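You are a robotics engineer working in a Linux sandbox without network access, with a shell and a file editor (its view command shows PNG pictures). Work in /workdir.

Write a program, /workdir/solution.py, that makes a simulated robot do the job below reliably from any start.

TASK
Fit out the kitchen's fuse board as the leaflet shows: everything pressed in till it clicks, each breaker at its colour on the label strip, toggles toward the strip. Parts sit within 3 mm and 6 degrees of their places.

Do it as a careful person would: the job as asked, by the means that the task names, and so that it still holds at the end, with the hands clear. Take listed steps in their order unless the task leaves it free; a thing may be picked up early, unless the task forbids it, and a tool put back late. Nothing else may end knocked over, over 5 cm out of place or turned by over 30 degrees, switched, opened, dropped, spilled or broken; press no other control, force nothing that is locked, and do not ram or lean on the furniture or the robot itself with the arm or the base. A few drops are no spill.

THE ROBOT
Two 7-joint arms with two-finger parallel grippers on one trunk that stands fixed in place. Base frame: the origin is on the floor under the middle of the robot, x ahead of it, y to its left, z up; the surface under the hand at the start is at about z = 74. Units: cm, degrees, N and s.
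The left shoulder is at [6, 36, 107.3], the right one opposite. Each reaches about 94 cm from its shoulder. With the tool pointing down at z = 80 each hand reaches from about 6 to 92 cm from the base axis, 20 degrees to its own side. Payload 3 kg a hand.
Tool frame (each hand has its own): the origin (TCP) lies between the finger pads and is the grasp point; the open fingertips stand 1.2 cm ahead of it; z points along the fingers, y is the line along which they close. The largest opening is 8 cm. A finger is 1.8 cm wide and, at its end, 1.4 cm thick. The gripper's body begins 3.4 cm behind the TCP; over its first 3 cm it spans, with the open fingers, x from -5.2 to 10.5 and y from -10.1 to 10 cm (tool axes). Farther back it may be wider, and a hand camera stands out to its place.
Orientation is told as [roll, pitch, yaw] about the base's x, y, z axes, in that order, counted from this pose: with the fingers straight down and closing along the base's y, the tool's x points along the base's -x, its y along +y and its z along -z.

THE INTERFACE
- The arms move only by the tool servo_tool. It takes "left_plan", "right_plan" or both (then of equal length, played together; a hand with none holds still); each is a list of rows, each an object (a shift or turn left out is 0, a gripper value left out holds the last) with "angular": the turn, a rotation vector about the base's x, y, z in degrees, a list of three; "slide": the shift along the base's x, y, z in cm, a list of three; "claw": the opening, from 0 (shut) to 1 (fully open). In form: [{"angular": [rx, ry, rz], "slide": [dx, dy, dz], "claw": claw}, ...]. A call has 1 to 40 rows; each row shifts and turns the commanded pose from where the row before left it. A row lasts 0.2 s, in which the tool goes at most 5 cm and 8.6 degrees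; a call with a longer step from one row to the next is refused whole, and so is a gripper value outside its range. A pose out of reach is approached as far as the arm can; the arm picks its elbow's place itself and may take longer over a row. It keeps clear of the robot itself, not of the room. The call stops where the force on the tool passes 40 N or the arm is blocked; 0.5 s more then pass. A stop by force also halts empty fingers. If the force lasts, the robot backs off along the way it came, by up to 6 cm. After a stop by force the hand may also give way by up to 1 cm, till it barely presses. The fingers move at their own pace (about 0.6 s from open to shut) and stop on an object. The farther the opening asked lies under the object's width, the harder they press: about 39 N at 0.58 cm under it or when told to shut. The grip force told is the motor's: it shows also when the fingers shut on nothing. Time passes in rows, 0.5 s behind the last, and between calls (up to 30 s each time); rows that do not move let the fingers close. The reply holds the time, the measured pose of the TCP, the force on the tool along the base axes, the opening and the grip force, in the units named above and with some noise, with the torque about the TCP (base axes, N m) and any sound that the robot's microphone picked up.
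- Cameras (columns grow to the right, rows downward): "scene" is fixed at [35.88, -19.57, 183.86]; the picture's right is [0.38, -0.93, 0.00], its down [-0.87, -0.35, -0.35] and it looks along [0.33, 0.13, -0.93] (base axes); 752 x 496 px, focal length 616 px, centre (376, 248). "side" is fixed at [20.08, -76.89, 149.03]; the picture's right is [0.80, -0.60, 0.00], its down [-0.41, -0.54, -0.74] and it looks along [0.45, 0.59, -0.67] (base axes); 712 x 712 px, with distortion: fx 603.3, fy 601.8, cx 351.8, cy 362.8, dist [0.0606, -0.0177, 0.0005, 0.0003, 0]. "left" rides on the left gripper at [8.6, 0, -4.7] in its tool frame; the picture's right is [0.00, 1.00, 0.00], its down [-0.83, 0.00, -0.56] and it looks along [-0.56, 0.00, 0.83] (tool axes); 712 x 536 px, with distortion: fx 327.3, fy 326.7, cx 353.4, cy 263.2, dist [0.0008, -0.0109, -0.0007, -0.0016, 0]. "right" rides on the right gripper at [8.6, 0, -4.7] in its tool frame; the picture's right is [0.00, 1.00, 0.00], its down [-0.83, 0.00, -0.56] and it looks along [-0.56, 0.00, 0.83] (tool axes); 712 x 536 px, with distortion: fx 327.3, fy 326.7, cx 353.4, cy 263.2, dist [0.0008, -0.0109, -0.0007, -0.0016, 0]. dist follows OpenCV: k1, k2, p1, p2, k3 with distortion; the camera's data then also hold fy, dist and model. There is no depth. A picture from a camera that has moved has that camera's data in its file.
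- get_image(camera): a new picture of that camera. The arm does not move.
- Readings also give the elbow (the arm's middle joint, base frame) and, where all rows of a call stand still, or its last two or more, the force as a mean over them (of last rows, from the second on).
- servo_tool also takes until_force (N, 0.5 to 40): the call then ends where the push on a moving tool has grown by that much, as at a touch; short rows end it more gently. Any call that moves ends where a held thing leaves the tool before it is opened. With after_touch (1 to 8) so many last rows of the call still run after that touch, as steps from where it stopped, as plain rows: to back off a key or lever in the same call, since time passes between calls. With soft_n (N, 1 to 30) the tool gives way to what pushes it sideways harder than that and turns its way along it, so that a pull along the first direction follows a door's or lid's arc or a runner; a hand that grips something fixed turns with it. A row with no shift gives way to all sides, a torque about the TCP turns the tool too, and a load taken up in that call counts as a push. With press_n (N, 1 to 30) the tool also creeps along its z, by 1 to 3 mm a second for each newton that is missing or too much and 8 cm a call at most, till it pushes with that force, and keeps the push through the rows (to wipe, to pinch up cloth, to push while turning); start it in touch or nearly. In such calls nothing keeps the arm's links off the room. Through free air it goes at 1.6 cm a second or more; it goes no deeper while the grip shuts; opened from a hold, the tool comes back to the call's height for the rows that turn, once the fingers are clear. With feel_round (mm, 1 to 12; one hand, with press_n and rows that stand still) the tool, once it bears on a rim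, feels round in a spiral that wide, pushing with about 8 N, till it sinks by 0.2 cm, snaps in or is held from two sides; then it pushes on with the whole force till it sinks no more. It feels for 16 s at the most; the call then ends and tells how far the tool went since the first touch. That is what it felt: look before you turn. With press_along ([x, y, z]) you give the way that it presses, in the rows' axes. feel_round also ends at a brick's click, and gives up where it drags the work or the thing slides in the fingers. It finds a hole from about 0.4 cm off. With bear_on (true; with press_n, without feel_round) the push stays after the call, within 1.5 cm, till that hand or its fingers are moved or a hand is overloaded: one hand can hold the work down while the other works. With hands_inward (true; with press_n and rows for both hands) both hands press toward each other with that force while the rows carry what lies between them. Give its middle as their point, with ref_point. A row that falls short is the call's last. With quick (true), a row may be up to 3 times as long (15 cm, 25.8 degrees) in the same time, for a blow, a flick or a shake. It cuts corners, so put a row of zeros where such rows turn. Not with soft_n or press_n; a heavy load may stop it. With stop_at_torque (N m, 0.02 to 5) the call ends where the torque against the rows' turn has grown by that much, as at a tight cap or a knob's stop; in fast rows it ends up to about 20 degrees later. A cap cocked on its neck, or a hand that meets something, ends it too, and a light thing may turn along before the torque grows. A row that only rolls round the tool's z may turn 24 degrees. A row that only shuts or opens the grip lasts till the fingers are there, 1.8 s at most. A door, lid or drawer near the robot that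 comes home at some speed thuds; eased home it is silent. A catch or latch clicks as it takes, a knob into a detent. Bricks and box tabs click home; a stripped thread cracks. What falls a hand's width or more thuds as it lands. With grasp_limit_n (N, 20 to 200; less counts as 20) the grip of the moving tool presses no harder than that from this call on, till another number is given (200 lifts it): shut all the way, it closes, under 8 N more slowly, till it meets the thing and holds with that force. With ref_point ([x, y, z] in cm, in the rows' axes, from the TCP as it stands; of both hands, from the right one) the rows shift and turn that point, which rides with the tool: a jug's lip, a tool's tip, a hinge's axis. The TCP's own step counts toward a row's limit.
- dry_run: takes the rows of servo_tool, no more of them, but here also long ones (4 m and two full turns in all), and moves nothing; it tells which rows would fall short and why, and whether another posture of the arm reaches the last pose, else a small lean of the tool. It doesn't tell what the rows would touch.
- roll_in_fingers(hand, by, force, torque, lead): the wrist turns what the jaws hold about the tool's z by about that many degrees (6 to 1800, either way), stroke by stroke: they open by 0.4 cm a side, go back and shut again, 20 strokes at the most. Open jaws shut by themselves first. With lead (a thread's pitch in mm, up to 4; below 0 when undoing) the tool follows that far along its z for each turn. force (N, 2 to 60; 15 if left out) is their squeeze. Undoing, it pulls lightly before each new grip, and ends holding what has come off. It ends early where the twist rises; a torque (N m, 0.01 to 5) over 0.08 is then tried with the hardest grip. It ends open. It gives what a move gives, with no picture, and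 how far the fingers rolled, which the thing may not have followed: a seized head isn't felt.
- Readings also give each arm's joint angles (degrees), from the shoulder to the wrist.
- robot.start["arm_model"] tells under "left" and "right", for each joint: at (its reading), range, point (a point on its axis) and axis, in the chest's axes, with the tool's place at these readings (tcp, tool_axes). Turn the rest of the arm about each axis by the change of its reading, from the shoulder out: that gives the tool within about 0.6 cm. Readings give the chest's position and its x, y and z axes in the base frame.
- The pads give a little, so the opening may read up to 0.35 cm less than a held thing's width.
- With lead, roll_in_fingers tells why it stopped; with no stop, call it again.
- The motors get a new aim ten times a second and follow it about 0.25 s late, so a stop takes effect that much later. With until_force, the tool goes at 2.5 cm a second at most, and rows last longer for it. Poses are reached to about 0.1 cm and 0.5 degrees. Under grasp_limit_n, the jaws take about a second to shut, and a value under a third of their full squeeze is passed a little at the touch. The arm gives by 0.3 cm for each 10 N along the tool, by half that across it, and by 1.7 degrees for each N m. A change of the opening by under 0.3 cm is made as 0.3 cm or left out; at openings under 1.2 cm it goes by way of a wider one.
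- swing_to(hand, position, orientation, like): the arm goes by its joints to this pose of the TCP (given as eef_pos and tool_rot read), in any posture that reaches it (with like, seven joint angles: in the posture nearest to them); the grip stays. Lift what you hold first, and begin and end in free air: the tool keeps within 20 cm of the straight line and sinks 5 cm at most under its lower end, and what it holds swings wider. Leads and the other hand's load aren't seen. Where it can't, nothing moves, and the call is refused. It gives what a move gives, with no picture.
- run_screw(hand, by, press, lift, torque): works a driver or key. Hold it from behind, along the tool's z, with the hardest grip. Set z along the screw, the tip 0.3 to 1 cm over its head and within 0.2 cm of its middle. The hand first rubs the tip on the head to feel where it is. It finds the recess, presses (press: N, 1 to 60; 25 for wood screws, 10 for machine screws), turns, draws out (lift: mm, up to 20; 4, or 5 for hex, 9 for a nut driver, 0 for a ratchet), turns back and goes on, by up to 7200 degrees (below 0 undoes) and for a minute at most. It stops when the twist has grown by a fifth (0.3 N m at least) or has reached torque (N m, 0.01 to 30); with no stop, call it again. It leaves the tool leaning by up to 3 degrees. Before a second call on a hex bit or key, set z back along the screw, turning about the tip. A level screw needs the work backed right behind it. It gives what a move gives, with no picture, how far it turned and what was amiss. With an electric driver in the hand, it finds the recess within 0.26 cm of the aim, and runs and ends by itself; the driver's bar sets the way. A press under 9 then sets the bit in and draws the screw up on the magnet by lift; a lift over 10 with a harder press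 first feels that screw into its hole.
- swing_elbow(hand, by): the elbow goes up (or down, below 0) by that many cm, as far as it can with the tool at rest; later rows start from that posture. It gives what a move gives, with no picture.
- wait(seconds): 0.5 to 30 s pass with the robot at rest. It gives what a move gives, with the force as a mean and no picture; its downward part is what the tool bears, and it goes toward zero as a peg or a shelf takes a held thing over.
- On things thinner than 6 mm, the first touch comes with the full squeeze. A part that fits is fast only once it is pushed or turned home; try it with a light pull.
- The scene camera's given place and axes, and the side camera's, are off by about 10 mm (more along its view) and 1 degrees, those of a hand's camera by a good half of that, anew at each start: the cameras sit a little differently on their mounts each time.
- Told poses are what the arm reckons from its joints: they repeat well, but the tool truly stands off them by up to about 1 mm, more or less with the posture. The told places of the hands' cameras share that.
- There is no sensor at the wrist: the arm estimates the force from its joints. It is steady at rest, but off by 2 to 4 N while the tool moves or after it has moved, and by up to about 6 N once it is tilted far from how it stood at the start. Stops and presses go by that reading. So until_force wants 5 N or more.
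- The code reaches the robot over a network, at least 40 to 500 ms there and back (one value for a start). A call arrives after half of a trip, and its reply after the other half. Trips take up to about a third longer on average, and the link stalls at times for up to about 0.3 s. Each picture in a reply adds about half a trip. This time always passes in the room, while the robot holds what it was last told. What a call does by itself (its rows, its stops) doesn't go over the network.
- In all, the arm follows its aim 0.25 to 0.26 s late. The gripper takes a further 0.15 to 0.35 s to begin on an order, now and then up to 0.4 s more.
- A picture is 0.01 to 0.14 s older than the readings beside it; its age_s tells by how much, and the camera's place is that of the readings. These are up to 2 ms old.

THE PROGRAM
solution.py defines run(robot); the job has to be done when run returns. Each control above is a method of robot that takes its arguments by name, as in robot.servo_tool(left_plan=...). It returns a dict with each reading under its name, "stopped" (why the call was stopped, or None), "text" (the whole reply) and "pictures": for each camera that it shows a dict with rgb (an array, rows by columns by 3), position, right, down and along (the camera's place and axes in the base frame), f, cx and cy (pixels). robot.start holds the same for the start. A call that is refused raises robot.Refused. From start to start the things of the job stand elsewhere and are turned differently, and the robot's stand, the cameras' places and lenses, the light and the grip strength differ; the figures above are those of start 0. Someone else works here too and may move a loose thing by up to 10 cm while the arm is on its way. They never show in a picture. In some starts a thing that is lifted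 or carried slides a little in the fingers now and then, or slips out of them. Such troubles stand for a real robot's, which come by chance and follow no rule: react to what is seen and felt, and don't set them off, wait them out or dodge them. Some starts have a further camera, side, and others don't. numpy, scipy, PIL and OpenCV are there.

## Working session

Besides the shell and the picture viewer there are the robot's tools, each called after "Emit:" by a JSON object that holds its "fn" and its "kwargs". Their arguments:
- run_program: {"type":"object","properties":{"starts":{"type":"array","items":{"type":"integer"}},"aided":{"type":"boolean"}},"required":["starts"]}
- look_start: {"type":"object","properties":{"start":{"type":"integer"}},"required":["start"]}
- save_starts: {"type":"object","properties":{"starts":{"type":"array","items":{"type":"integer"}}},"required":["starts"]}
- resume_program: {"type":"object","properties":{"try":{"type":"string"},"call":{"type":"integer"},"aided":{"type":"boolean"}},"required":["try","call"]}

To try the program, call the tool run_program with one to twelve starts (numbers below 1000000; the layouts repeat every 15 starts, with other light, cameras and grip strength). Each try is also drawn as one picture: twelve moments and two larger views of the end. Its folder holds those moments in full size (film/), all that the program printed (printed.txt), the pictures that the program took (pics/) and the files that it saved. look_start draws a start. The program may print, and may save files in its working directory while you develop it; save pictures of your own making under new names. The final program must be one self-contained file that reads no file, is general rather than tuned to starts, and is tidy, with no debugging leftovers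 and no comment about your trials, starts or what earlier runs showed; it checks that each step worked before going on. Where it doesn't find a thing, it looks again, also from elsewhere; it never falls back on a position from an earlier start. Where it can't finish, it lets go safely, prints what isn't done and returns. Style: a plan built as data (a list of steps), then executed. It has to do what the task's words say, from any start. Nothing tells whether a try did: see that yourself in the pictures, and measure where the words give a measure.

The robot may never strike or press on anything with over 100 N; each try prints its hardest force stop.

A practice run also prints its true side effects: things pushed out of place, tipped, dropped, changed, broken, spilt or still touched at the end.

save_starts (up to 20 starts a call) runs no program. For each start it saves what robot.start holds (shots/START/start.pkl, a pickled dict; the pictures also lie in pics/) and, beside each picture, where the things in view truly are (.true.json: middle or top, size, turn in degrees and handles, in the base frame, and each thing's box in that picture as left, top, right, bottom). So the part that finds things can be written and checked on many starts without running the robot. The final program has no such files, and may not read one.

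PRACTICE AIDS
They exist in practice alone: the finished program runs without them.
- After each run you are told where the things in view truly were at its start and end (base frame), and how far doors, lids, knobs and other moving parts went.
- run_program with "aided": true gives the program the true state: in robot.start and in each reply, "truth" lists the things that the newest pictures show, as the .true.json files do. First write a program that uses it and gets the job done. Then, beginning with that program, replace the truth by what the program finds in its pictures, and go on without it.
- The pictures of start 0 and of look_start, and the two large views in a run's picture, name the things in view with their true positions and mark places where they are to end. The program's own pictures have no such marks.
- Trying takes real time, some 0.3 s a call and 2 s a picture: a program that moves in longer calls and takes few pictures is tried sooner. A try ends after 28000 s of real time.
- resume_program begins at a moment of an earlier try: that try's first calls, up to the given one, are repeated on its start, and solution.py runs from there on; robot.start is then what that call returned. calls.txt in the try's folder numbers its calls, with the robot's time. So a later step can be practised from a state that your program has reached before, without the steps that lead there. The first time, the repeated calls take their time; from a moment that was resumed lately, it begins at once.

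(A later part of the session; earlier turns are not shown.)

```bash
cd /workdir; cat src/60_grasp.py
```

```text
# --------------------------------------------------------- choosing a grip

TABLE = Solids.of([(0, 200, -200, 200, TABLE_Z - 5, TABLE_Z)])
EXTRA_MOVE = 6.0
CLEARING = 2 * EXTRA_MOVE  # the cost of putting a neighbour aside
LAST_RESORT = 10 * EXTRA_MOVE  # the cost of sliding a part about
RAIL_SPOTS = [(RAIL_X, y, RAIL_TOP) for y in range(-9, 10, 3)]  # where small parts can change hands inside the tray
# For a part that has fallen over: the turns that it can rest at, each with the leans from which it tips into that.
TURNING_OVER = {"grommet": {(0, 0, 0): [(0, 20, 0)], (0, 90, 0): [(0, 102, 0)]},
                "bar": {(0, 0, 0): [(0, 15, 0), (0, -15, 0)], (0, 90, 0): [(0, 110, 0)], (0, -90, 0): [(0, -110, 0)]},
                "module": {turn: [] for turn in ((0, 0, 0), (90, 0, 0), (-90, 0, 0), (0, 90, 0), (0, -90, 0))}}


def grips_on(axis, span):
    """Tool poses that close along one axis of a box from all round it, the fingertips just inside its far faces."""
    box, closing = Solids.of(span), np.eye(3)[axis]
    start = np.eye(4)
    start[:3, 1:3] = np.c_[closing, UP if axis < 2 else (0, 1, 0)]
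    start[:3, 0] = np.cross(start[:3, 1], start[:3, 2])
    tools = frame(turn=np.outer(np.arange(0, 360, 5), closing)) @ start @ np.array([[np.eye(4)], [HALF_TURN]])
    across, along = tools[..., :3, 0], tools[..., :3, 2]
    depth = box.half - 1.2 * abs(along) - 0.9 * abs(across)
    tools[..., :3, 3] = box.mid + np.sign(along) * depth * (abs(along) > 0.45)
    return tools.reshape(-1, 4, 4)


def handles_of(kind):
    """Where the pads can bear on a part, as rows of closing axis, box and how much less it is liked."""
    if kind == "grommet":
        return [(1, (-1.3, 1.3, -1.49, 1.49, 0.87, 1.45), 0.5), (1, (-0.9, 0.9, -1.49, 1.49, 0.3, 1.45), 0)]
    if kind.endswith("bar"):
        return ([(1, (-x, x, -3.5, 3.5, z, 1.9), cost) for x, z, cost in ((1.3, 0.3, 0), (0.5, 0.3, 1), (1.3, 0.85, 2))]
                + [(0, (-0.7, 0.7, y - 1.3, y + 1.3, z, 1.9), cost + abs(y))
                   for y in (-2.5, -1.2, 0, 1.2, 2.5) for z, cost in ((0.3, 0.5), (0.85, 2))]
                + [(2, (-0.5, 0.5, -1.3, 1.3, 0, 2.5), 2)])
    side = SHAPES[kind].solids.half[0, 1]
    inner = (0.2 - side, side - 0.2)
    return ([(0, (-2.25, 2.25, -1.7, 1.1, 4.8, 6.6), 0), (0, (-2.25, 2.25, *inner, 4.8, 6.6), 0.5),
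             (2, (-0.4, 1.6, *inner, 0.4, 6.6), 2)]
            + [(1, (-1.3, 1.3, -side, side, z, 6.6), cost) for z, cost in ((3.4, 0.3), (4.6, 1))]
            + [(1, (x - 1.3, x + 1.3, -side, side, 0.4, 3.4), 2) for x in (-2.3, 2.3)]
            + [(1, (x - 1.0, x + 1.0, -side, side, 2.6, 4.62), 10) for x in (-3.0, 3.0)]
            + [(2, (x - 1.0, x + 1.0, *inner, 0, 4.62), 3) for x in (-3.4, 3.4)])


class Grips:
    """The ways to hold one kind of part, as tool poses in its frame by turn and grip.

    A grommet can be held at any turn. A bar can be taken by opposite corners, or askew across
    its sides, since the closing jaws then straighten it."""

    def __init__(self, kind):
        found = []
        for axis, span, cost in handles_of(kind):
            tools, width = grips_on(axis, span), span[2 * axis + 1] - span[2 * axis]
            gaps = hand_at(tools, width + 1.0).gaps(SHAPES[kind].solids, 1).reshape(len(tools), -1)
            clear = (gaps > np.where(FINGER_SIDES, 0.1, 0.4)).all(1)
            found += [(tool, width, cost) for tool in tools[clear]]
        found += [(frame(turn=(0, 0, turn)) @ tool, 7.05, cost + 6) for tool, width, cost in found
                  if kind.endswith("bar") and width > 6 for turn in (-15, 15)]
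        tools, self.widths, costs = map(np.array, zip(*found))
        spins = np.arange(0, 360, 15 if kind == "grommet" else 360)
        self.skews = np.array((0, -15, 15, -30, 30, -45, 45) if kind.endswith("bar") else 0 * spins, float)[:, None]
        self.tools = frame(turn=spins[:, None, None] * UP) @ tools
        skews, off_centre = abs(self.skews), np.hypot(*tools[:, :2, 3].T)
        self.openings = np.minimum(self.widths + 1.6 + 3 * np.tan(np.radians(skews)), FULL_OPENING)
        self.costs = np.where(skews > np.select([self.widths > 2.8, abs(tools[:, 1, 3]) > 1.8], [0, 30], 45), np.inf,
                              costs + 3 * (skews > 0) + (skews / 12) ** 2)
        # Pressing home wants a push through the part's middle, and the camera above the part.
        slant, by_corners = tilt_of(tools) - (20 if kind == "grommet" else 10), abs(tools[:, :3, 1]).max(1) < 0.99
        self.pressing = 10 * np.maximum(off_centre - 1, 0) + (np.maximum(slant, 0) / 4) ** 2 + 100 * by_corners

    def at(self, pose, askew=False):
        """The tool poses on a part at a pose; those askew, which come last, only if asked for."""
        skews = self.skews if askew else self.skews[self.skews[:, 0] == 0]
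        tools = pose @ self.tools
        return nudged(tools, skews[..., None] * (0, 0, 0, 0, 0, 1), tools[..., :3, 3])


GRIPS = {kind: Grips(kind) for kind in SHAPES}


@dataclass
class Move:
    """One arm brings a part to a goal: to "seat" it, to "park" it for a while or to "drag" it there.

    Or it uses the part to "hook" another, the catch, which it then draws from the goal along the pull."""
    purpose: str
    arm: Arm
    part: Part
    goal: np.ndarray
    cost: float
    approach: np.ndarray
    grip: np.ndarray
    opening: float = 0.0
    width: float = 0.0
    choice: int = 0
    catch: Part = None
    pull: np.ndarray = None

    @property
    def ends(self):
        """The tool's poses as it takes the part and as it leaves it."""
        return self.part.pose @ self.approach, self.goal @ self.grip


def by_tool(values):
    """Sums up values of an arm's solids for each of the tool poses that they stand for."""
    hands, forearms = np.split(values, [len(values) // (len(HAND) + len(ELBOW_DRIFTS)) * len(HAND)])
    return hands.reshape(-1, len(HAND)).sum(1) + forearms.reshape(-1, len(ELBOW_DRIFTS)).mean(1)


def crowding(body, obstacles):
    """The cost of an arm's nearness to obstacles at each tool pose; inf where they would touch."""
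    gaps = body.gaps(obstacles, 0.9)
    return by_tool(np.where(gaps < 0.15, np.inf, (0.9 - gaps) ** 2))


@dataclass
class Planner:
    """Chooses the next move among the things as they stand, shunning pairs of (arm, tool pose) that failed."""
    arms: list
    table: Table
    board: np.ndarray
    ground: Solids
    fixed: Solids
    parts: list
    shunned: list

    def obstacles(self, part):
        return self.fixed + solids_of(other for other in self.parts if other is not part)

    def pinning(self, *parts):
        """The planner for which these parts have to stay where they are."""
        return replace(self, fixed=self.fixed + solids_of(parts), parts=[p for p in self.parts if p not in parts])

    def rate(self, part, tools, openings, widths):
        """The cost of each of a row of tool poses for each arm, with that of clearing neighbours out of the way."""
        costs = np.array([arm.strain(tools) for arm in self.arms])
        for arm, arm_costs in zip(self.arms, costs):
            live = np.isfinite(arm_costs)
            body = arm.solids(tools[live], openings[live], widths[live])
            arm_costs[live] += np.where(by_tool(body.gaps(self.ground, 0.1) < 0.08), np.inf, crowding(body, self.fixed))
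            for other in self.parts:
                if other is not part:
                    arm_costs[live] += np.minimum(crowding(body, other.solids), CLEARING)
        for arm, failed in self.shunned:
            unlike = np.linalg.norm((tools - failed)[:, :3] * (1, 1, 1, 0.1), axis=(1, 2))
            costs[self.arms.index(arm)] += EXTRA_MOVE * np.maximum(1.5 - 2 * unlike, 0)
        return costs

    def ease(self, part, pose, askew=False, wanted=True):
        """The cost of holding a part at a pose, by arm, turn and grip."""
        grips = GRIPS[part.kind]
        tools = grips.at(pose, askew)
        own, openings, widths = np.broadcast_arrays(grips.costs[:len(tools)], grips.openings[:len(tools)], grips.widths)
        live = np.isfinite(own) & wanted & (tools[..., 2, 2] < -0.4) & (abs(tools[..., 2, 1]) < 0.7)
        costs = np.full((len(self.arms), *live.shape), np.inf, np.float32)
        costs[:, live] = self.rate(part, tools[live], openings[live], widths[live]) + own[live] / 2
        return costs

    def taking(self, part):
        return self.ease(part, part.pose, askew=True)

    def able(self, costs):
        return [arm for arm, arm_costs in zip(self.arms, costs) if arm_costs.min() <= costs.min() + EXTRA_MOVE]

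    def spots(self, part, obstacles, arm_sets, count, ample=9):
        """Roomy places well inside the table and within easy reach of one arm of each set, and what each costs."""
        points = self.table.grid[::3, ::3]
        points = points[self.table.margin(points) > 4]
        margin = self.table.margin(points)
        room = Solids.of([(0, 0, 0, 0, 0, 7)]).at(frame(points)).gaps(obstacles + self.ground[1:], ample)
        distance = np.linalg.norm(points - part.centre, axis=1)
        costs = (ample - room) ** 2 / 16 + np.maximum(17 - margin, 0) ** 2 / 16 + distance / 25
        reach = [np.min([np.hypot(*(points - arm.shoulder).T[:2]) for arm in arms], 0) for arms in arm_sets]
        merit, chosen = costs + (np.maximum(np.array(reach) - 85 + ample, 0) ** 2).sum(0) / 2, []
        merit[room < 2] = np.inf
        for _ in range(count):
            chosen.append(merit.argmin())
            merit[np.linalg.norm(points - points[chosen[-1]], axis=1) < 4] = np.inf
        return list(zip(points[chosen], costs[chosen]))

    def stops(self, part, ends, keep_clear=NOTHING, also=()):
        """Resting poses that suit the grips used at the ends, with the costs of leaving and of retaking there."""
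        obstacles, arm_sets = self.obstacles(part) + keep_clear, [self.able(costs) for costs in ends]
        among = self.pinning(*(other for other in self.parts if other is not part))
        wanted = np.full(len(GRIPS[part.kind].widths), not part.standing)
        for costs in ends:
            wanted[np.argsort(costs.min((0, 1)))[:25]] = True
        if part.standing:
            rests, spots = {(0, 0, 0): []}, self.spots(part, obstacles, arm_sets, 10) + [(point, 0) for point in also]
        else:
            rests, spots = TURNING_OVER[part.sort], self.spots(part, obstacles, arm_sets, 3)
            spots += [spot for arms in arm_sets for spot in self.spots(part, obstacles, [arms], 3, ample=13)]
        stops, yaws = [], range(0, 360, 360 if part.standing and part.kind == "grommet" else 30)
        distinct = {tuple(point): cost for point, cost in spots}
        for (point, cost), yaw, (rest, leans) in itertools.product(distinct.items(), yaws, rests.items()):
            poses = flat(0, 0, yaw_of(self.board) + yaw) @ frame(turn=[rest, *leans])
            poses = on_table(part.shape, frame(point - poses[:, :3, :3] @ part.shape.centre) @ poses)
            poses = raised(poses, point[2] - TABLE_Z)
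            if part.shape.solids.at(raised(poses, 1.05)).gaps(obstacles, 1).min() >= 1:
                resting, *leaning = (among.ease(part, pose, wanted=wanted) + cost / 2 for pose in poses)
                stops.append((poses[0], resting, resting))
                stops += [(pose, leaving + 2, resting) for pose, leaving in zip(poses[1:], leaning)]
        return stops

    def cheapest(self, part, taking, goals, seat=None):
        """The best move, given the cost of taking the part and pairs of (pose, cost of leaving it there)."""
        grips = GRIPS[part.kind]
        totals = np.array([costs.min(1) for _, costs in goals]) + taking.min(1)
        goal, arm, choice = np.unravel_index(totals.argmin(), totals.shape)
        pose, leaving = goals[goal]
        here, there = ((costs[arm, :, choice].argmin(), choice) for costs in (taking, leaving))
        return Move("seat" if pose is seat else "park", self.arms[arm], part, pose, totals.min(),
                    np.linalg.inv(part.pose) @ grips.at(part.pose, askew=True)[here], grips.at(np.eye(4))[there],
                    grips.openings[here], grips.widths[choice], choice)

    def put_aside(self, part, taking, keep_clear=NOTHING):
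        """The move that brings a part to a roomy place on the table."""
        goals = [(pose, leaving) for pose, leaving, _ in self.stops(part, [taking], keep_clear)]
        return self.cheapest(part, taking, goals or [(part.pose, taking[:, :1] + np.inf)])

    def refuge(self, move):
        """The move that puts down a part which is held and cannot go on."""
        holding = np.full((len(self.arms), *GRIPS[move.part.kind].costs.shape), np.inf)
        holding[self.arms.index(move.arm), 0, move.choice] = 0
        return self.put_aside(move.part, holding)

    def detour(self, part, taking, seating, seat):
        """The first move of the easiest way to a seat by stops on the table or on the empty rail."""
        rail = [] if part.sort == "module" else apply(self.board, RAIL_SPOTS)
        goals, stops = [(seat, seating)], self.stops(part, [taking, seating], also=rail)
        for _ in range(4):
            onward = np.min([costs.min(1) for _, costs in goals], 0)
            goals[1:] = [(pose, leaving + (retaking.min(1) + onward).min() + EXTRA_MOVE)
                         for pose, leaving, retaking in stops]
        return self.cheapest(part, taking, goals, seat)

    def hardship(self, part, pose):
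        """How few and how awkward the ways are to take a part at a pose, and how far out it lies."""
        distance = min(np.hypot(*(apply(pose, part.shape.centre) - arm.shoulder)[:2]) for arm in self.arms)
        return 3 * max(distance - 86, 0) - 3 * np.log(np.exp(-self.ease(part, pose, askew=True) / 3.0).sum() + 1e-30)

    def prospect(self, part, way, limit):
        """The hardship after a part has slid through these poses; inf if it can't, or gains nothing on the limit."""
        free = part.shape.solids.grown(-0.2).at(way).gaps(self.obstacles(part), 0).min() >= 0
        if free and self.table.margin(apply(way[-1], part.shape.centre)) > 4:
            hardship = self.hardship(part, way[-1])
            if hardship < limit - 1:
                return hardship
        return np.inf

    def drags(self, part):
        """Moves that slide a part, under the shut fingertips, to where it is easier to take."""
        tops = apply(part.pose, part.shape.skin[:, 0])
        slimness = np.ptp(tops[:, 2]) / np.ptp(part.shape.hull, axis=0)
        tops = tops[tops[:, 2] > tops[:, 2].max() - 0.1]
        tops = np.r_[tops[::len(tops) // 12 + 1], [tops.mean(0)]][:, None, None]
        tilts = np.arange(-45, 46, 15)[:, None, None]
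        tools = tool_at((0, 0, 0), np.arange(0, 360, 15)) @ frame(turn=tilts * (0, 1, 0))
        tips = (tools[..., :3, :3] @ (np.sign(tilts) * (-0.9, 0, 0) + (0, 0, 1.2))[..., None])[..., 0]
        tools = (frame(tops - tips) @ tools).reshape(-1, 4, 4)
        shut, now = np.zeros(len(tools)), self.hardship(part, part.pose)
        touching = self.rate(part, tools, shut, shut) + np.linalg.norm((tools[:, :3, 3] - part.centre)[:, :2], axis=1)
        if touching.min() == np.inf:
            return
        for length, angle in itertools.product((2.5, 5, 7.5), np.radians(np.arange(0, 360, 15))):
            ahead = np.array([np.cos(angle), np.sin(angle), 0])
            way = frame(np.linspace(0.5, length, 10)[:, None] * ahead)
            then = self.prospect(part, way @ part.pose, now)
            if then < np.inf:
                tipping = max((slimness * abs(ahead @ part.pose[:3, :3])).max() - 0.6, 0)
                costs = touching + self.rate(part, way[-1] @ tools, shut, shut) / 2 + then + length / 2 + 40 * tipping
                arm, touch = np.unravel_index(costs.argmin(), costs.shape)
                grip, cost = np.linalg.inv(part.pose) @ tools[touch], costs.min() + LAST_RESORT
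                yield Move("drag", self.arms[arm], part, way[-1] @ part.pose, cost, grip, grip)

    def hooks(self, catch, module):
        """Moves that lay a module's notch over a part which is beyond the fingers, and draw that in."""
        others = self.pinning(*(part for part in self.parts if part not in (catch, module)))
        taking, now = self.pinning(catch).taking(module), self.hardship(catch, catch.pose)
        for yaw, end, length in itertools.product(range(0, 360, 15), (-1, 1), (4.5, 7.5)):
            turned = flat(*catch.centre[:2], yaw, 0)
            along, across, heights = apply(np.linalg.inv(turned) @ catch.pose, catch.shape.hull).T
            under = abs(across) < module.shape.solids.half[0, 1] + 0.3
            top = heights[under].max()
            crest = end * along[under & (heights > top - NOTCH_Z - 0.2)]
            start = turned @ frame((end * (crest.max() + 0.3 - NOTCH_X), 0, top - NOTCH_Z))
            way = frame(np.linspace(0, length, 10)[:, None] * -end * turned[:3, 0])
            free = module.shape.solids.at(way @ start).gaps(others.fixed, 0.5).min() >= 0.5
            if free and np.ptp(crest) < 2 * NOTCH_X - 0.5:
                costs = others.ease(module, start) + others.ease(module, way[-1] @ start) / 2
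                costs += self.prospect(catch, way @ catch.pose, now) + LAST_RESORT
                move = self.cheapest(module, taking, [(start, costs)])
                yield replace(move, purpose="hook", catch=catch, pull=way[-1])

    def easiest(self, parts, seat):
        """The first move of the easiest way to bring one of these parts to a seat, if its neighbours gave way."""
        ways = [(part, self.taking(part), 1.5 * self.ease(part, seat) + GRIPS[part.kind].pressing) for part in parts]
        moves = [self.cheapest(part, taking, [(seat, seating)], seat) for part, taking, seating in ways]
        for part, taking, seating in sorted(ways, key=lambda way: way[1].min()):
            if min(move.cost for move in moves) > max(2 * EXTRA_MOVE, taking.min()):
                moves.append(self.detour(part, taking, seating, seat))
        if min(move.cost for move in moves) > 12 * EXTRA_MOVE:
            moves += [move for part in parts for move in self.drags(part)]
        if min(move.cost for move in moves) == np.inf:
            modules = [part for part in self.parts if part.sort == "module" and part.standing and part not in parts]
            for part in parts:
                modules.sort(key=lambda module: np.linalg.norm(module.centre - part.centre))
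                moves += [move for module in modules[:3] for move in self.hooks(part, module)]
        return min(moves, key=lambda move: move.cost)

    def first_of(self, choose, keep_clear=NOTHING):
        """The move that choose(planner) gives, or one that takes a neighbour out of its way; None if there is none."""
        move = choose(self)
        if not np.isfinite(move.cost):
            return None
        body = move.arm.solids(np.array(move.ends), move.opening, move.width)
        blockers = [p for p in self.parts if p is not move.part and crowding(body, p.solids).max() >= CLEARING]
        if not blockers:
            return move
        blocker = min(blockers, key=lambda part: self.pinning(move.part).taking(part).min())
        zone = keep_clear + body.grown(1.0)
        return (self.pinning(move.part).first_of(lambda rest: rest.put_aside(blocker, rest.taking(blocker), zone), zone)
                or self.pinning(blocker).first_of(choose, keep_clear))

    def next_move(self, kind, seat):
        """The next move toward seating a part of this kind, or None. One that fell on the board goes first."""
        parts = [part for part in self.parts if part.kind == kind]
        parts = [part for part in parts if part.height > 1] or parts
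        return self.first_of(lambda rest: rest.easiest([part for part in parts if part in rest.parts], seat))
```

```bash
cd /workdir; cat src/70_bench.py src/80_job.py
```

```text
# ------------------------------------------------- what stands where, as seen

# Where each hand looks from: its aim's distance to its own side of the board, heading inward, height and tilt.
TOUR = ((33, -90, 32, 0), (33, 0, 32, 0), (33, 90, 32, 0),
        (4, 70, 26, 0), (0, 0, 26, 0), (0, -90, 26, 0), (0, -170, 26, 20))
BELOW_THE_TOP = Solids.of([(-1e3, 1e3, -1e3, 1e3, 0, TABLE_Z - 1)])
TALLEST_PART = Solids.of([(0, 200, -200, 200, TABLE_Z - 5, TABLE_Z + 7.3)])
# How a held part may have moved: across the pads, downward and swung about them. The slightest come first.
SLIDES = sorted(itertools.product((0, -0.7, 0.7), (0, -0.4, 0.4, 0.8, 1.2, 1.6), (0, -12, 12)),
                key=lambda slide: np.linalg.norm(np.divide(slide, (0.5, 1, 8))))


class Bench:
    """The board, the leaflet and the parts, kept up to date from the cameras."""

    def __init__(self, robot):
        self.robot, self.rng = robot, np.random.default_rng(0)
        self.arms = [Arm(robot, side) for side in ("right", "left")]
        self.board, self.table, self.leaflet = None, None, NOTHING
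        self.mounts, self.palettes = {}, {}
        self.loose, self.fitted = [], []

    @property
    def ground(self):
        return TABLE + BOARD.solids[:1].at(self.board)

    @property
    def fixed(self):
        return BOARD.solids[1:].at(self.board) + self.leaflet + solids_of(self.fitted)

    def things(self, *without):
        return self.fixed + solids_of(part for part in self.loose if part not in without)

    def make_room_for(self, arm):
        for other in self.arms:
            if other is not arm:
                other.retire()

    def look(self, arm):
        picture = self.robot.get_image(camera=arm.side)["pictures"][arm.side]
        view = View(arm.side, picture, hand_at(arm.pose, arm.reading("opening") + 0.6)[:6].grown(0.2))
        view.correct(self.mounts.get(arm.side, np.zeros(6)))
        return view

    def travel(self, arm, tool):
        """Brings the empty hand above a pose, at the least height that clears everything on the way."""
        obstacles = self.things() + TALLEST_PART
        for height in np.arange(tool[2, 3] + 3, TABLE_Z + 36, 0.7):
            waypoints = raised(arm.pose, max(height - arm.pose[2, 3], 0)), raised(tool, height - tool[2, 3])
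            path = arm.path(*waypoints)
            if (hand_at(path, FULL_OPENING, 0) + arm.forearm(path)).gaps(obstacles, 1).min() >= 1:
                arm.go(*waypoints)
                return arm.raise_elbow()
        raise Trouble("there is no clear way")

    def way_over(self, move, path):
        """The tool's path, raised in one hump that just lets the held part pass over everything; or None."""
        obstacles, lifts = self.things(move.part) + TABLE, np.arange(0, 28, 0.7)
        tools = raised(path[:, None], lifts[:, None]).reshape(-1, 4, 4)
        moving = (hand_at(tools, FULL_OPENING, 0), move.arm.forearm(tools),
                  move.part.shape.solids.grown(0.6).at(tools @ np.linalg.inv(move.grip)))
        gaps = np.concatenate([solids.gaps(obstacles, 1).reshape(len(path), len(lifts), -1) for solids in moving], 2)
        blocked = gaps.min(2) < 1
        if blocked[:, -1].any():
            return None
        heights = ndimage.maximum_filter1d(path[:, 2, 3] + (blocked * (lifts + 0.7)).max(1), 3)
        heights = np.minimum(np.maximum.accumulate(heights), np.maximum.accumulate(heights[::-1])[::-1])
        return raised(path, (heights - path[:, 2, 3])[:, None])

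    def hazard(self, move, way):
        """How long a way is, counting much more where the held part is high up near the table's edge."""
        places = (np.r_[[move.arm.pose], way] @ np.linalg.inv(move.grip))[:, :3, 3]
        falling_off = np.exp(-self.table.margin(places) / (1.5 + 0.4 * abs(places[:, 2] - TABLE_Z)))
        return np.linalg.norm(np.diff(places, axis=0), axis=1) @ (0.01 + falling_off[1:])

    def carry(self, move, tool):
        """Brings a held part above a pose: low, and keeping away from the table's edge."""
        arm, ends = move.arm, (move.arm.pose, raised(tool, 3))
        straight = arm.path(*ends)
        bends = straight[len(straight) * np.array([1, 2, 4, 5]) // 6]
        bends[:, 0, 3] = max(end[0, 3] for end in ends)
        bends = arm.drawn_in(bends, 70)
        paths = [straight] + [arm.path(ends[0], bend, ends[1]) for bend in bends[np.isfinite(arm.strain(bends))]]
        ways = [way for way in (self.way_over(move, path) for path in paths) if way is not None]
        if not ways:
            raise Trouble("there is no clear way")
        arm.go(*min(ways, key=lambda way: self.hazard(move, way)))
        arm.raise_elbow()

    def look_from(self, arm, target, heading, height, tilt=0):
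        """Takes a picture from high up, with the camera aimed at a point of the table."""
        tool = arm.aimed_at((*target[:2], TABLE_Z + 1), heading, height, tilt)
        self.make_room_for(arm)
        if arm.follow(arm.path(arm.pose, raised(arm.pose, max(tool[2, 3] - arm.pose[2, 3], 0)), tool)):
            raise Trouble("the hand met something on its way")
        arm.raise_elbow()
        return self.look(arm)

    def tour(self, turn=0):
        """Pictures of the board and of both its sides, from all round."""
        views = []
        for arm in self.arms:
            arm.open(FULL_OPENING)
            for aside, heading, height, tilt in TOUR:
                target = apply(self.board, (0, arm.outward * aside, 0))
                views.append(self.look_from(arm, target, arm.outward * (heading + turn), height, tilt))
        return views

    def close_ups(self, point):
        """Pictures of a point from near by, from as many sides as the nearer arm can get to."""
        arm, views = min(self.arms, key=lambda arm: np.linalg.norm(point - arm.shoulder)), []
        azimuth = np.degrees(np.arctan2(*(point - arm.shoulder)[1::-1]))
        self.make_room_for(arm)
        for turn in (180, 90, 0, -90):
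            with suppress(Trouble):
                self.travel(arm, raised(arm.aimed_at(point, azimuth - arm.outward * turn, 13), -3))
                views.append(self.look(arm))
        return views

    def overviews(self):
        """Pictures that may show the whole board: from the fixed cameras, then from each hand."""
        self.make_room_for(None)
        for camera in ("scene", "side"):
            if camera in self.robot.start["pictures"]:
                yield View(camera, self.robot.get_image(camera=camera)["pictures"][camera])
        for arm in self.arms:
            yield self.look_from(arm, (arm.shoulder[0] + 68, 12 * arm.outward), 0, 45)

    def place_board(self, views):
        """Places the board and calibrates the hands' cameras on it; returns whether both saw it well."""
        sightings = {}
        for within in (4.8, 0):
            for view in sorted(views, key=lambda view: np.linalg.norm(view.eye - self.board[:3, 3])):
                seen = sight_board(view, self.board, min(within, 1.2) if view.camera in self.mounts else within)
                if seen is not None:
                    sightings[view] = seen
                    self.board, self.mounts = calibrate(sightings)
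                    for other in views:
                        other.correct(self.mounts.get(other.camera, np.zeros(6)))
        return all(sum(view.camera == arm.side for view in sightings) >= 3 for arm in self.arms)

    def find_board(self):
        """Seeks the board from afar and then looks at it from all round. Returns the pictures taken."""
        for overview in self.overviews():
            self.board, self.mounts = match_board(overview), {}
            if self.board is not None:
                views = self.tour()
                if self.place_board(views):
                    return views
        raise Trouble("the board was not found")

    def evidence(self, views, parts=()):
        """The pictures, with the fixed things and these loose parts accounted for."""
        evidence = [Evidence(view, self.palettes[view.camera]) for view in views]
        for seen in evidence:
            if self.table:
                seen.explain(self.table.top, [WOOD])
                seen.explain(BELOW_THE_TOP)
            seen.explain(BOARD.solids.at(self.board), BOARD.materials)
            seen.explain(BOARD_MARKINGS.at(self.board) + self.leaflet)
            for part in (*self.fitted, *parts):
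                seen.explain(part.solids, part.shape.materials)
        return evidence

    def learn_colours(self, views, labels=()):
        for arm in self.arms:
            own_views = [view for view in views if view.camera == arm.side]
            self.palettes[arm.side] = learn_palette(own_views, self.board, labels)

    def learn_room(self, views):
        """Finds the colours, the leaflet and the table in the first pictures."""
        self.learn_colours(views)
        self.leaflet = find_leaflet(self.evidence(views), self.board, self.rng).grown(0.25)
        self.table = find_table(self.evidence(views), self.board)

    def read_labels(self, views):
        """The labels of the strip, read again from near by if need be. They also show how the colours look."""
        labels = read_strip(self.evidence(views), self.board)
        if not labels:
            near = [view for y in (-8, 8) for view in self.close_ups(apply(self.board, (STRIP_X, y, RIM)))]
            labels = near and read_strip(self.evidence(near), self.board)
        if not labels:
            raise Trouble("the label strip could not be read")
        self.learn_colours(views, labels)
        return labels

    def find_standing(self, kind, evidence):
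        """The best match for a part that stands on the table."""
        blockers = self.things().grown(0.1)
        places = likely_places(kind, evidence, self.table.grid[None] + SHAPES[kind].anchor[2] * UP, 3)
        return max((fit_standing(kind, place, evidence, blockers, self.rng) for place in places),
                   key=lambda part: part.quality, default=None)

    def find_anyhow(self, kind, evidence):
        """Seeks a part that may lie anyhow, and looks closely at the likeliest places till it is found."""
        grid, blockers = self.table.grid, self.things().grown(0.1)
        relief = Relief(grid, self.ground + self.things())
        points = grid + (relief.under(grid) - TABLE_Z + np.arange(0.8, 6, 1.2)[:, None, None])[..., None] * UP
        guesses = [fit_anyhow(kind, place, evidence, blockers, self.rng, relief)
                   for place in likely_places(kind, evidence, points, 6)]
        if all(guess.quality < 0.6 for guess in guesses):
            guesses.append(comb_board(kind, self.board, evidence, blockers, self.rng, relief))
        guesses.sort(key=lambda guess: -guess.quality)
        return next(filter(None, (self.inspect(guess, evidence) for guess in guesses[:3])), None)

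    def inspect(self, guess, evidence=()):
        """The part as close-ups show it, lying anyhow near where it is thought to be; None if they don't."""
        evidence = [*self.evidence(self.close_ups(guess.centre), self.loose), *evidence]
        if not evidence:
            return None
        blockers, relief = self.things().grown(0.1), Relief(self.table.grid, self.ground + self.things())
        part = fit_anyhow(guess.kind, apply(guess.pose, guess.shape.anchor), evidence, blockers, self.rng, relief)
        same = settle(guess, best_views(evidence, guess.centre), blockers, FREE_SPREAD / 2)
        part = same if 0.85 * same.quality > part.quality else part
        return part if part.quality > (0.18 if part.sort == "module" else 0.4) else None

    def find_again(self, part, guess):
        """Sees how a part has come to lie that was pushed or tipped into about this pose."""
        self.loose.remove(part)
        found = self.inspect(Part(part.kind, guess))
        self.loose.append(found or part)
        if not found:
            raise Trouble(f"the {part.kind} is not where it was left")

    def find_parts(self, views, kinds, untouched):
        """Confirms the standing parts and seeks the rest, the most colourful first. Returns the kinds not found."""
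        evidence, known, self.loose = self.evidence(views), self.loose, []
        missing = sorted(kinds, key=lambda kind: (kind == "white module", kind in ("black module", "grommet")))

        def accept(part, enough):
            if part and part.quality > enough and part.kind in missing:
                missing.remove(part.kind)
                self.loose.append(part)
                for seen in evidence:
                    seen.explain(part.solids, part.shape.materials)

        for part in known:
            if part.standing:
                blockers = (self.fixed + solids_of(other for other in known if other is not part)).grown(0.1)
                accept(settle(part, best_views(evidence, part.centre), blockers, (0.3, 0.3, 0, 0, 0, 5)), 0.35)
        for kind in list(missing) if untouched else []:
            accept(self.find_standing(kind, evidence), 0.35)
        for kind in list(missing):
            accept(self.find_anyhow(kind, evidence), 0)
        return missing

    def survey(self, kinds, first_views=None):
        """Finds the loose parts, looking again from other sides for any that is missing."""
        views = first_views or self.tour()
        if self.find_parts(views, kinds, untouched=bool(first_views)):
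            self.find_parts(views + self.tour(turn=-30), kinds, untouched=False)

    def check_place(self, arm, part):
        """Refines where a part is by a look from just above it; returns whether it was seen there."""
        view, blockers, fits = self.look(arm), self.things(part), []
        spread = (0.4, 0.4, 0, 0, 0, 4) if part.level else (0.25, 0.25, 0.25, 3, 3, 3)
        for shift in sorted(itertools.product((0, -0.7, 0.7), (0, -0.7, 0.7), [0]), key=np.linalg.norm):
            start = frame(shift) @ part.pose
            fits.append(refine(part.shape, start, [view], blockers, spread, (0.5, 0.35, 0.25, 0.15, 0.15)))
            if fits[-1][1] > 0.7:
                break
        pose, share = max(fits, key=lambda fit: fit[1])
        if share < 0.58:
            return False
        reverse = part.has_toggle and toggle_lead(Part(part.kind, pose), [view], blockers) < -0.15
        part.pose = pose @ HALF_TURN if reverse else pose
        return True

    def check_hold(self, arm, view, part, grip):
        """The grip on a held part as the picture shows it. It takes a clearly better fit to believe in a slide."""
        tool, fits, wide = arm.pose, [], (0.35, 0.25, 0.15, 0.1, 0.1)
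        for (shift, drop, swing), reaches in [((0, 0, 0), (0.12, 0.1, 0.1))] + [(slide, wide) for slide in SLIDES]:
            start = frame((shift, 0, 0) - drop * tool[2, :3] * (1, 0, 1), (0, swing, 0)) @ np.linalg.inv(grip)
            values, share = fit_outline(part.shape, [view], lambda v: tool @ frame(v[:3], v[3:]) @ start,
                                        (0.25, 0.05, 0.25, 0.7, 3, 0.7), reaches)
            held = frame(values[:3], values[3:]) @ start
            change = np.linalg.norm((held @ grip)[:3, 3]) + np.linalg.norm(turn_between(np.eye(4), held @ grip)) / 12
            fits.append((share - 0.04 * change - 0.16 * (change > 0.3), share, held))
            if len(fits) > 1 and max(fit[0] for fit in fits) > 0.76:
                break
        _, share, held = max(fits, key=lambda fit: fit[0])
        if share < 0.5:
            raise Trouble(f"the {part.kind} is not held as it was taken")
        return np.linalg.inv(held)

    def check_seat(self, view, seat, blockers):
        """The seat as this picture shows the board around it."""
        values, _ = fit_outline(BOARD, [view], lambda v: nudged(self.board, v, seat[:3, 3]),
                                (0.1, 0.1, 0.04, 0.1, 0.1, 0.15), (0.3, 0.2, 0.15, 0.1), blockers)
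        return nudged(seat, values)

# ----------------------------------------------------------------- the job

BAR_COLOURS = ("green", "blue", "blue")  # from left to right, as the leaflet shows them


@dataclass
class Step:
    """A kind of part to be pressed into a seat, which is a pose in the board's frame."""
    kind: str
    seat: np.ndarray
    place: str


def make_plan(labels):
    """The leaflet's steps in its order: grommets, bars, then the modules from left to right."""
    rows = list(zip(ROW_YS, ("left", "middle", "right"), BAR_COLOURS))
    return ([Step("grommet", frame((HOLE_X, y, FLOOR - 0.75)), f"{name} hole") for y, name, _ in rows]
            + [Step(f"{colour} bar", frame((RIB_X, y, FLOOR)), f"{name} rib") for y, name, colour in rows]
            + [Step(f"{colour} module", frame((RAIL_X, y, FLOOR + 0.2)), f"label {number} of the strip")
               for number, (colour, y) in enumerate(labels, 1)])


class Fitter:
    """Carries out steps: takes parts, brings them over and presses them home."""

    def __init__(self, bench):
        self.bench, self.shunned, self.doubted = bench, [], []

    @property
    def planner(self):
        bench = self.bench
        return Planner(bench.arms, bench.table, bench.board, bench.ground, bench.fixed, bench.loose, self.shunned)

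    def choose(self, step):
        """The easiest next move toward a step that the arm can really make."""
        bench = self.bench
        if all(part.kind != step.kind for part in bench.loose):
            raise Trouble(f"no {step.kind} was found")
        for _ in range(8):
            move = self.planner.next_move(step.kind, bench.board @ step.seat)
            if not move:
                break
            bench.make_room_for(move.arm)
            taking, leaving = move.ends
            way = raised(taking, 10), taking, raised(taking, 10), raised(leaving, 10), leaving
            if move.arm.can_follow(*way):
                return move
            self.shunned.append((move.arm, leaving if move.arm.can_follow(*way[:3]) else taking))
        raise Trouble(f"no grip on the {step.kind} was found")

    def reach(self, move):
        """Brings the open hand over the part and looks at it; returns whether the move still suits its pose."""
        arm, part, planned = move.arm, move.part, move.part.pose
        arm.open(move.opening)
        self.bench.travel(arm, part.pose @ move.approach)
        if not self.bench.check_place(arm, part) and all(np.linalg.norm(part.centre - p) > 0.5 for p in self.doubted):
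            self.doubted.append(part.centre)
            raise Trouble(f"the {part.kind} is not where it was seen")
        return np.linalg.norm((part.pose - planned)[:3] * (4, 4, 4, 1)) < 0.8

    def take(self, move):
        arm, part = move.arm, move.part
        tool = part.pose @ move.approach
        arm.go(raised(tool, arm.pose[2, 3] - tool[2, 3]), within=0.15)
        if not arm.lower(tool, stride=0.5):
            arm.go(tool, within=0.15, until_force=8)
        elif arm.pose[2, 3] - tool[2, 3] > 0.35:
            raise Trouble(f"the hand met something on its way down to the {part.kind}")
        arm.open(0)
        part.pose = arm.pose @ np.linalg.inv(move.grip)
        if abs(arm.reading("opening") - move.width) > 0.45:
            raise Trouble(f"the fingers did not close on the {part.kind} as they should")
        arm.open(arm.reading("opening") - 0.3)  # jaws that drive on would shoot a slipping part away

    def drag(self, move):
        arm, (start, end) = move.arm, move.ends
        arm.go(raised(start, arm.pose[2, 3] - start[2, 3]), within=0.15)
        if arm.lower(raised(start, 0.6), stride=0.5) or not arm.lower(raised(start, -0.8)):
            raise Trouble(f"the fingertips did not meet the top of the {move.part.kind}")
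        arm.drag((end - start)[:3, 3] * (1, 1, 0))
        arm.lift()
        self.bench.find_again(move.part, move.goal)

    def sight(self, move):
        """Measures the hold and the goal in one picture; returns the goal."""
        if not move.arm.holding:
            raise Trouble("the part left the fingers")
        bench = self.bench
        view = bench.look(move.arm)
        move.grip = bench.check_hold(move.arm, view, move.part, move.grip)
        if move.purpose != "seat":
            return move.goal
        held = move.part.shape.solids.at(move.arm.pose @ np.linalg.inv(move.grip))
        return bench.check_seat(view, move.goal, (solids_of(bench.fitted + bench.loose) + held).grown(0.2))

    def set_down(self, move):
        arm = move.arm
        self.bench.carry(move, move.goal @ move.grip)
        tool = self.sight(move) @ move.grip
        arm.go(raised(tool, arm.pose[2, 3] - tool[2, 3]))
        if not (arm.lower(raised(tool, 0.6), stride=0.5) or arm.lower(raised(tool, -0.8))):
            raise Trouble(f"the {move.part.kind} did not meet the table")
        arm.open(move.width + 1.6)
        arm.lift()
        move.part.pose = move.goal
        if not move.part.level:
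            self.bench.find_again(move.part, come_to_rest(move.part.shape, move.goal))

    def hook(self, move):
        """Draws the catch in with the held module, and puts that back where it stood."""
        arm, origin = move.arm, move.part.pose
        self.bench.carry(move, move.goal @ move.grip)
        tool = self.sight(move) @ move.grip
        arm.go(raised(tool, arm.pose[2, 3] - tool[2, 3]), within=0.15)
        arm.lower(raised(tool, -0.15))
        if arm.pose[2, 3] - tool[2, 3] > 0.35:
            raise Trouble(f"the {move.part.kind} did not go over the {move.catch.kind}")
        arm.follow(np.array([arm.pose, move.pull @ arm.pose]), stride=0.4, until_force=15)
        arm.lift()
        move.catch.pose = move.pull @ move.catch.pose
        self.set_down(replace(move, goal=origin))
        self.bench.find_again(move.catch, move.catch.pose)

    def push_on_top(self, move):
        """Lets go of a part that sits in its seat, and presses on its top with the shut fingertips."""
        arm, top = move.arm, apply(move.goal, move.part.shape.hull[:, 2].max() * UP)
        arm.open(move.width + 1.6)
        arm.lift()
        arm.open(0)
        tips = apply(arm.pose, [(x, 0, 1.2) for x in (-0.9, 0.9)])
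        tool = frame(top - tips[tips[:, 2].argmin()]) @ arm.pose
        arm.go(raised(tool, 1.5), within=0.15, until_force=12)
        arm.lower(raised(tool, -0.3))
        arm.press()

    def press_home(self, move):
        arm, is_module = move.arm, move.part.sort == "module"
        aside, hover = frame((0, -0.4 * is_module, 0)), 2.8 if is_module else 1.5
        self.bench.carry(move, move.goal @ aside @ move.grip)
        tool = self.sight(move) @ aside @ move.grip
        arm.go(raised(tool, arm.pose[2, 3] - tool[2, 3]), within=0.15)
        arm.lower(raised(tool, hover), stride=0.5)
        for _ in range(3):
            tool = self.sight(move) @ frame((0, -0.03 * is_module, 0)) @ move.grip
            arm.clicked = False
            arm.go(raised(tool, hover), within=0.05, until_force=12)
            arm.lower(raised(tool, -0.1))
            if arm.pose[2, 3] - tool[2, 3] > 0.3:
                arm.feel()
            miss = arm.pose[:3, 3] - tool[:3, 3]
            if miss[2] < 0.45 and np.hypot(*miss[:2]) < 0.6:
                arm.press()
                if not arm.clicked and move.part.kind == "grommet":
                    self.push_on_top(move)
            if arm.clicked:
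                arm.open(move.width + 1.6 if arm.holding else 0)
                arm.lift()
                self.bench.loose.remove(move.part)
                self.bench.fitted.append(Part(move.part.kind, move.goal))
                return
            arm.lift()
            if not arm.holding:
                break
        raise Trouble(f"the {move.part.kind} did not click")

    def let_go(self, move):
        """Puts a part that is still held down on a free place of the table, and gets the hand clear."""
        arm = move.arm
        if arm.holding and np.linalg.norm((arm.pose - move.ends[0])[:3, 3]) > 1:
            with suppress(Trouble):
                self.bench.carry(move, self.planner.refuge(move).ends[1])
            with suppress(Trouble):
                if arm.holding:
                    arm.lower(raised(arm.pose, TABLE_Z - arm.pose[2, 3]), stride=0.4)
        arm.open(max(move.width + 1.6, arm.reading("opening")))
        with suppress(Trouble):
            arm.go(raised(arm.pose, max(TABLE_Z + 14 - arm.pose[2, 3], 0)))

    def carry_out(self, step, kinds):
        """Makes moves till the step's part is home. After any trouble, the parts of these kinds are sought anew."""
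        actions = {"seat": self.press_home, "park": self.set_down, "drag": self.drag, "hook": self.hook}
        troubles, unsure, self.shunned, self.doubted = 0, False, [], []
        for _ in range(30):
            move = None
            try:
                if unsure:
                    self.bench.survey(kinds)
                    unsure = False
                move = self.choose(step)
                if not self.reach(move):
                    continue
                if move.purpose != "drag":
                    self.take(move)
                actions[move.purpose](move)
                if move.purpose == "seat":
                    return
            except Trouble as trouble:
                troubles += 1 if move else 3
                if move:
                    self.shunned += [(move.arm, tool) for tool in move.ends[:1 if move.purpose == "seat" else 2]]
                    self.let_go(move)
                    self.bench.loose = [part for part in self.bench.loose if part is not move.part]
                if troubles > 11:
                    raise
                print(f"{step.place}: {trouble}; looking again.")
                unsure = True
        raise Trouble("too many moves were needed")


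def run(robot):
    bench, plan = Bench(robot), None
    try:
        views = bench.find_board()
        bench.learn_room(views)
        plan = make_plan(bench.read_labels(views))
        bench.survey([step.kind for step in plan], views)
        fitter = Fitter(bench)
        while plan:
            fitter.carry_out(plan[0], [step.kind for step in plan])
            plan.pop(0)
        print("All parts clicked home.")
    except Trouble as trouble:
        undone = "; ".join(f"{step.kind} at {step.place}" for step in plan) if plan else "everything"
        print(f"Stopped: {trouble}. Not fitted: {undone}.")
    with suppress(Trouble):
        bench.make_room_for(None)
```

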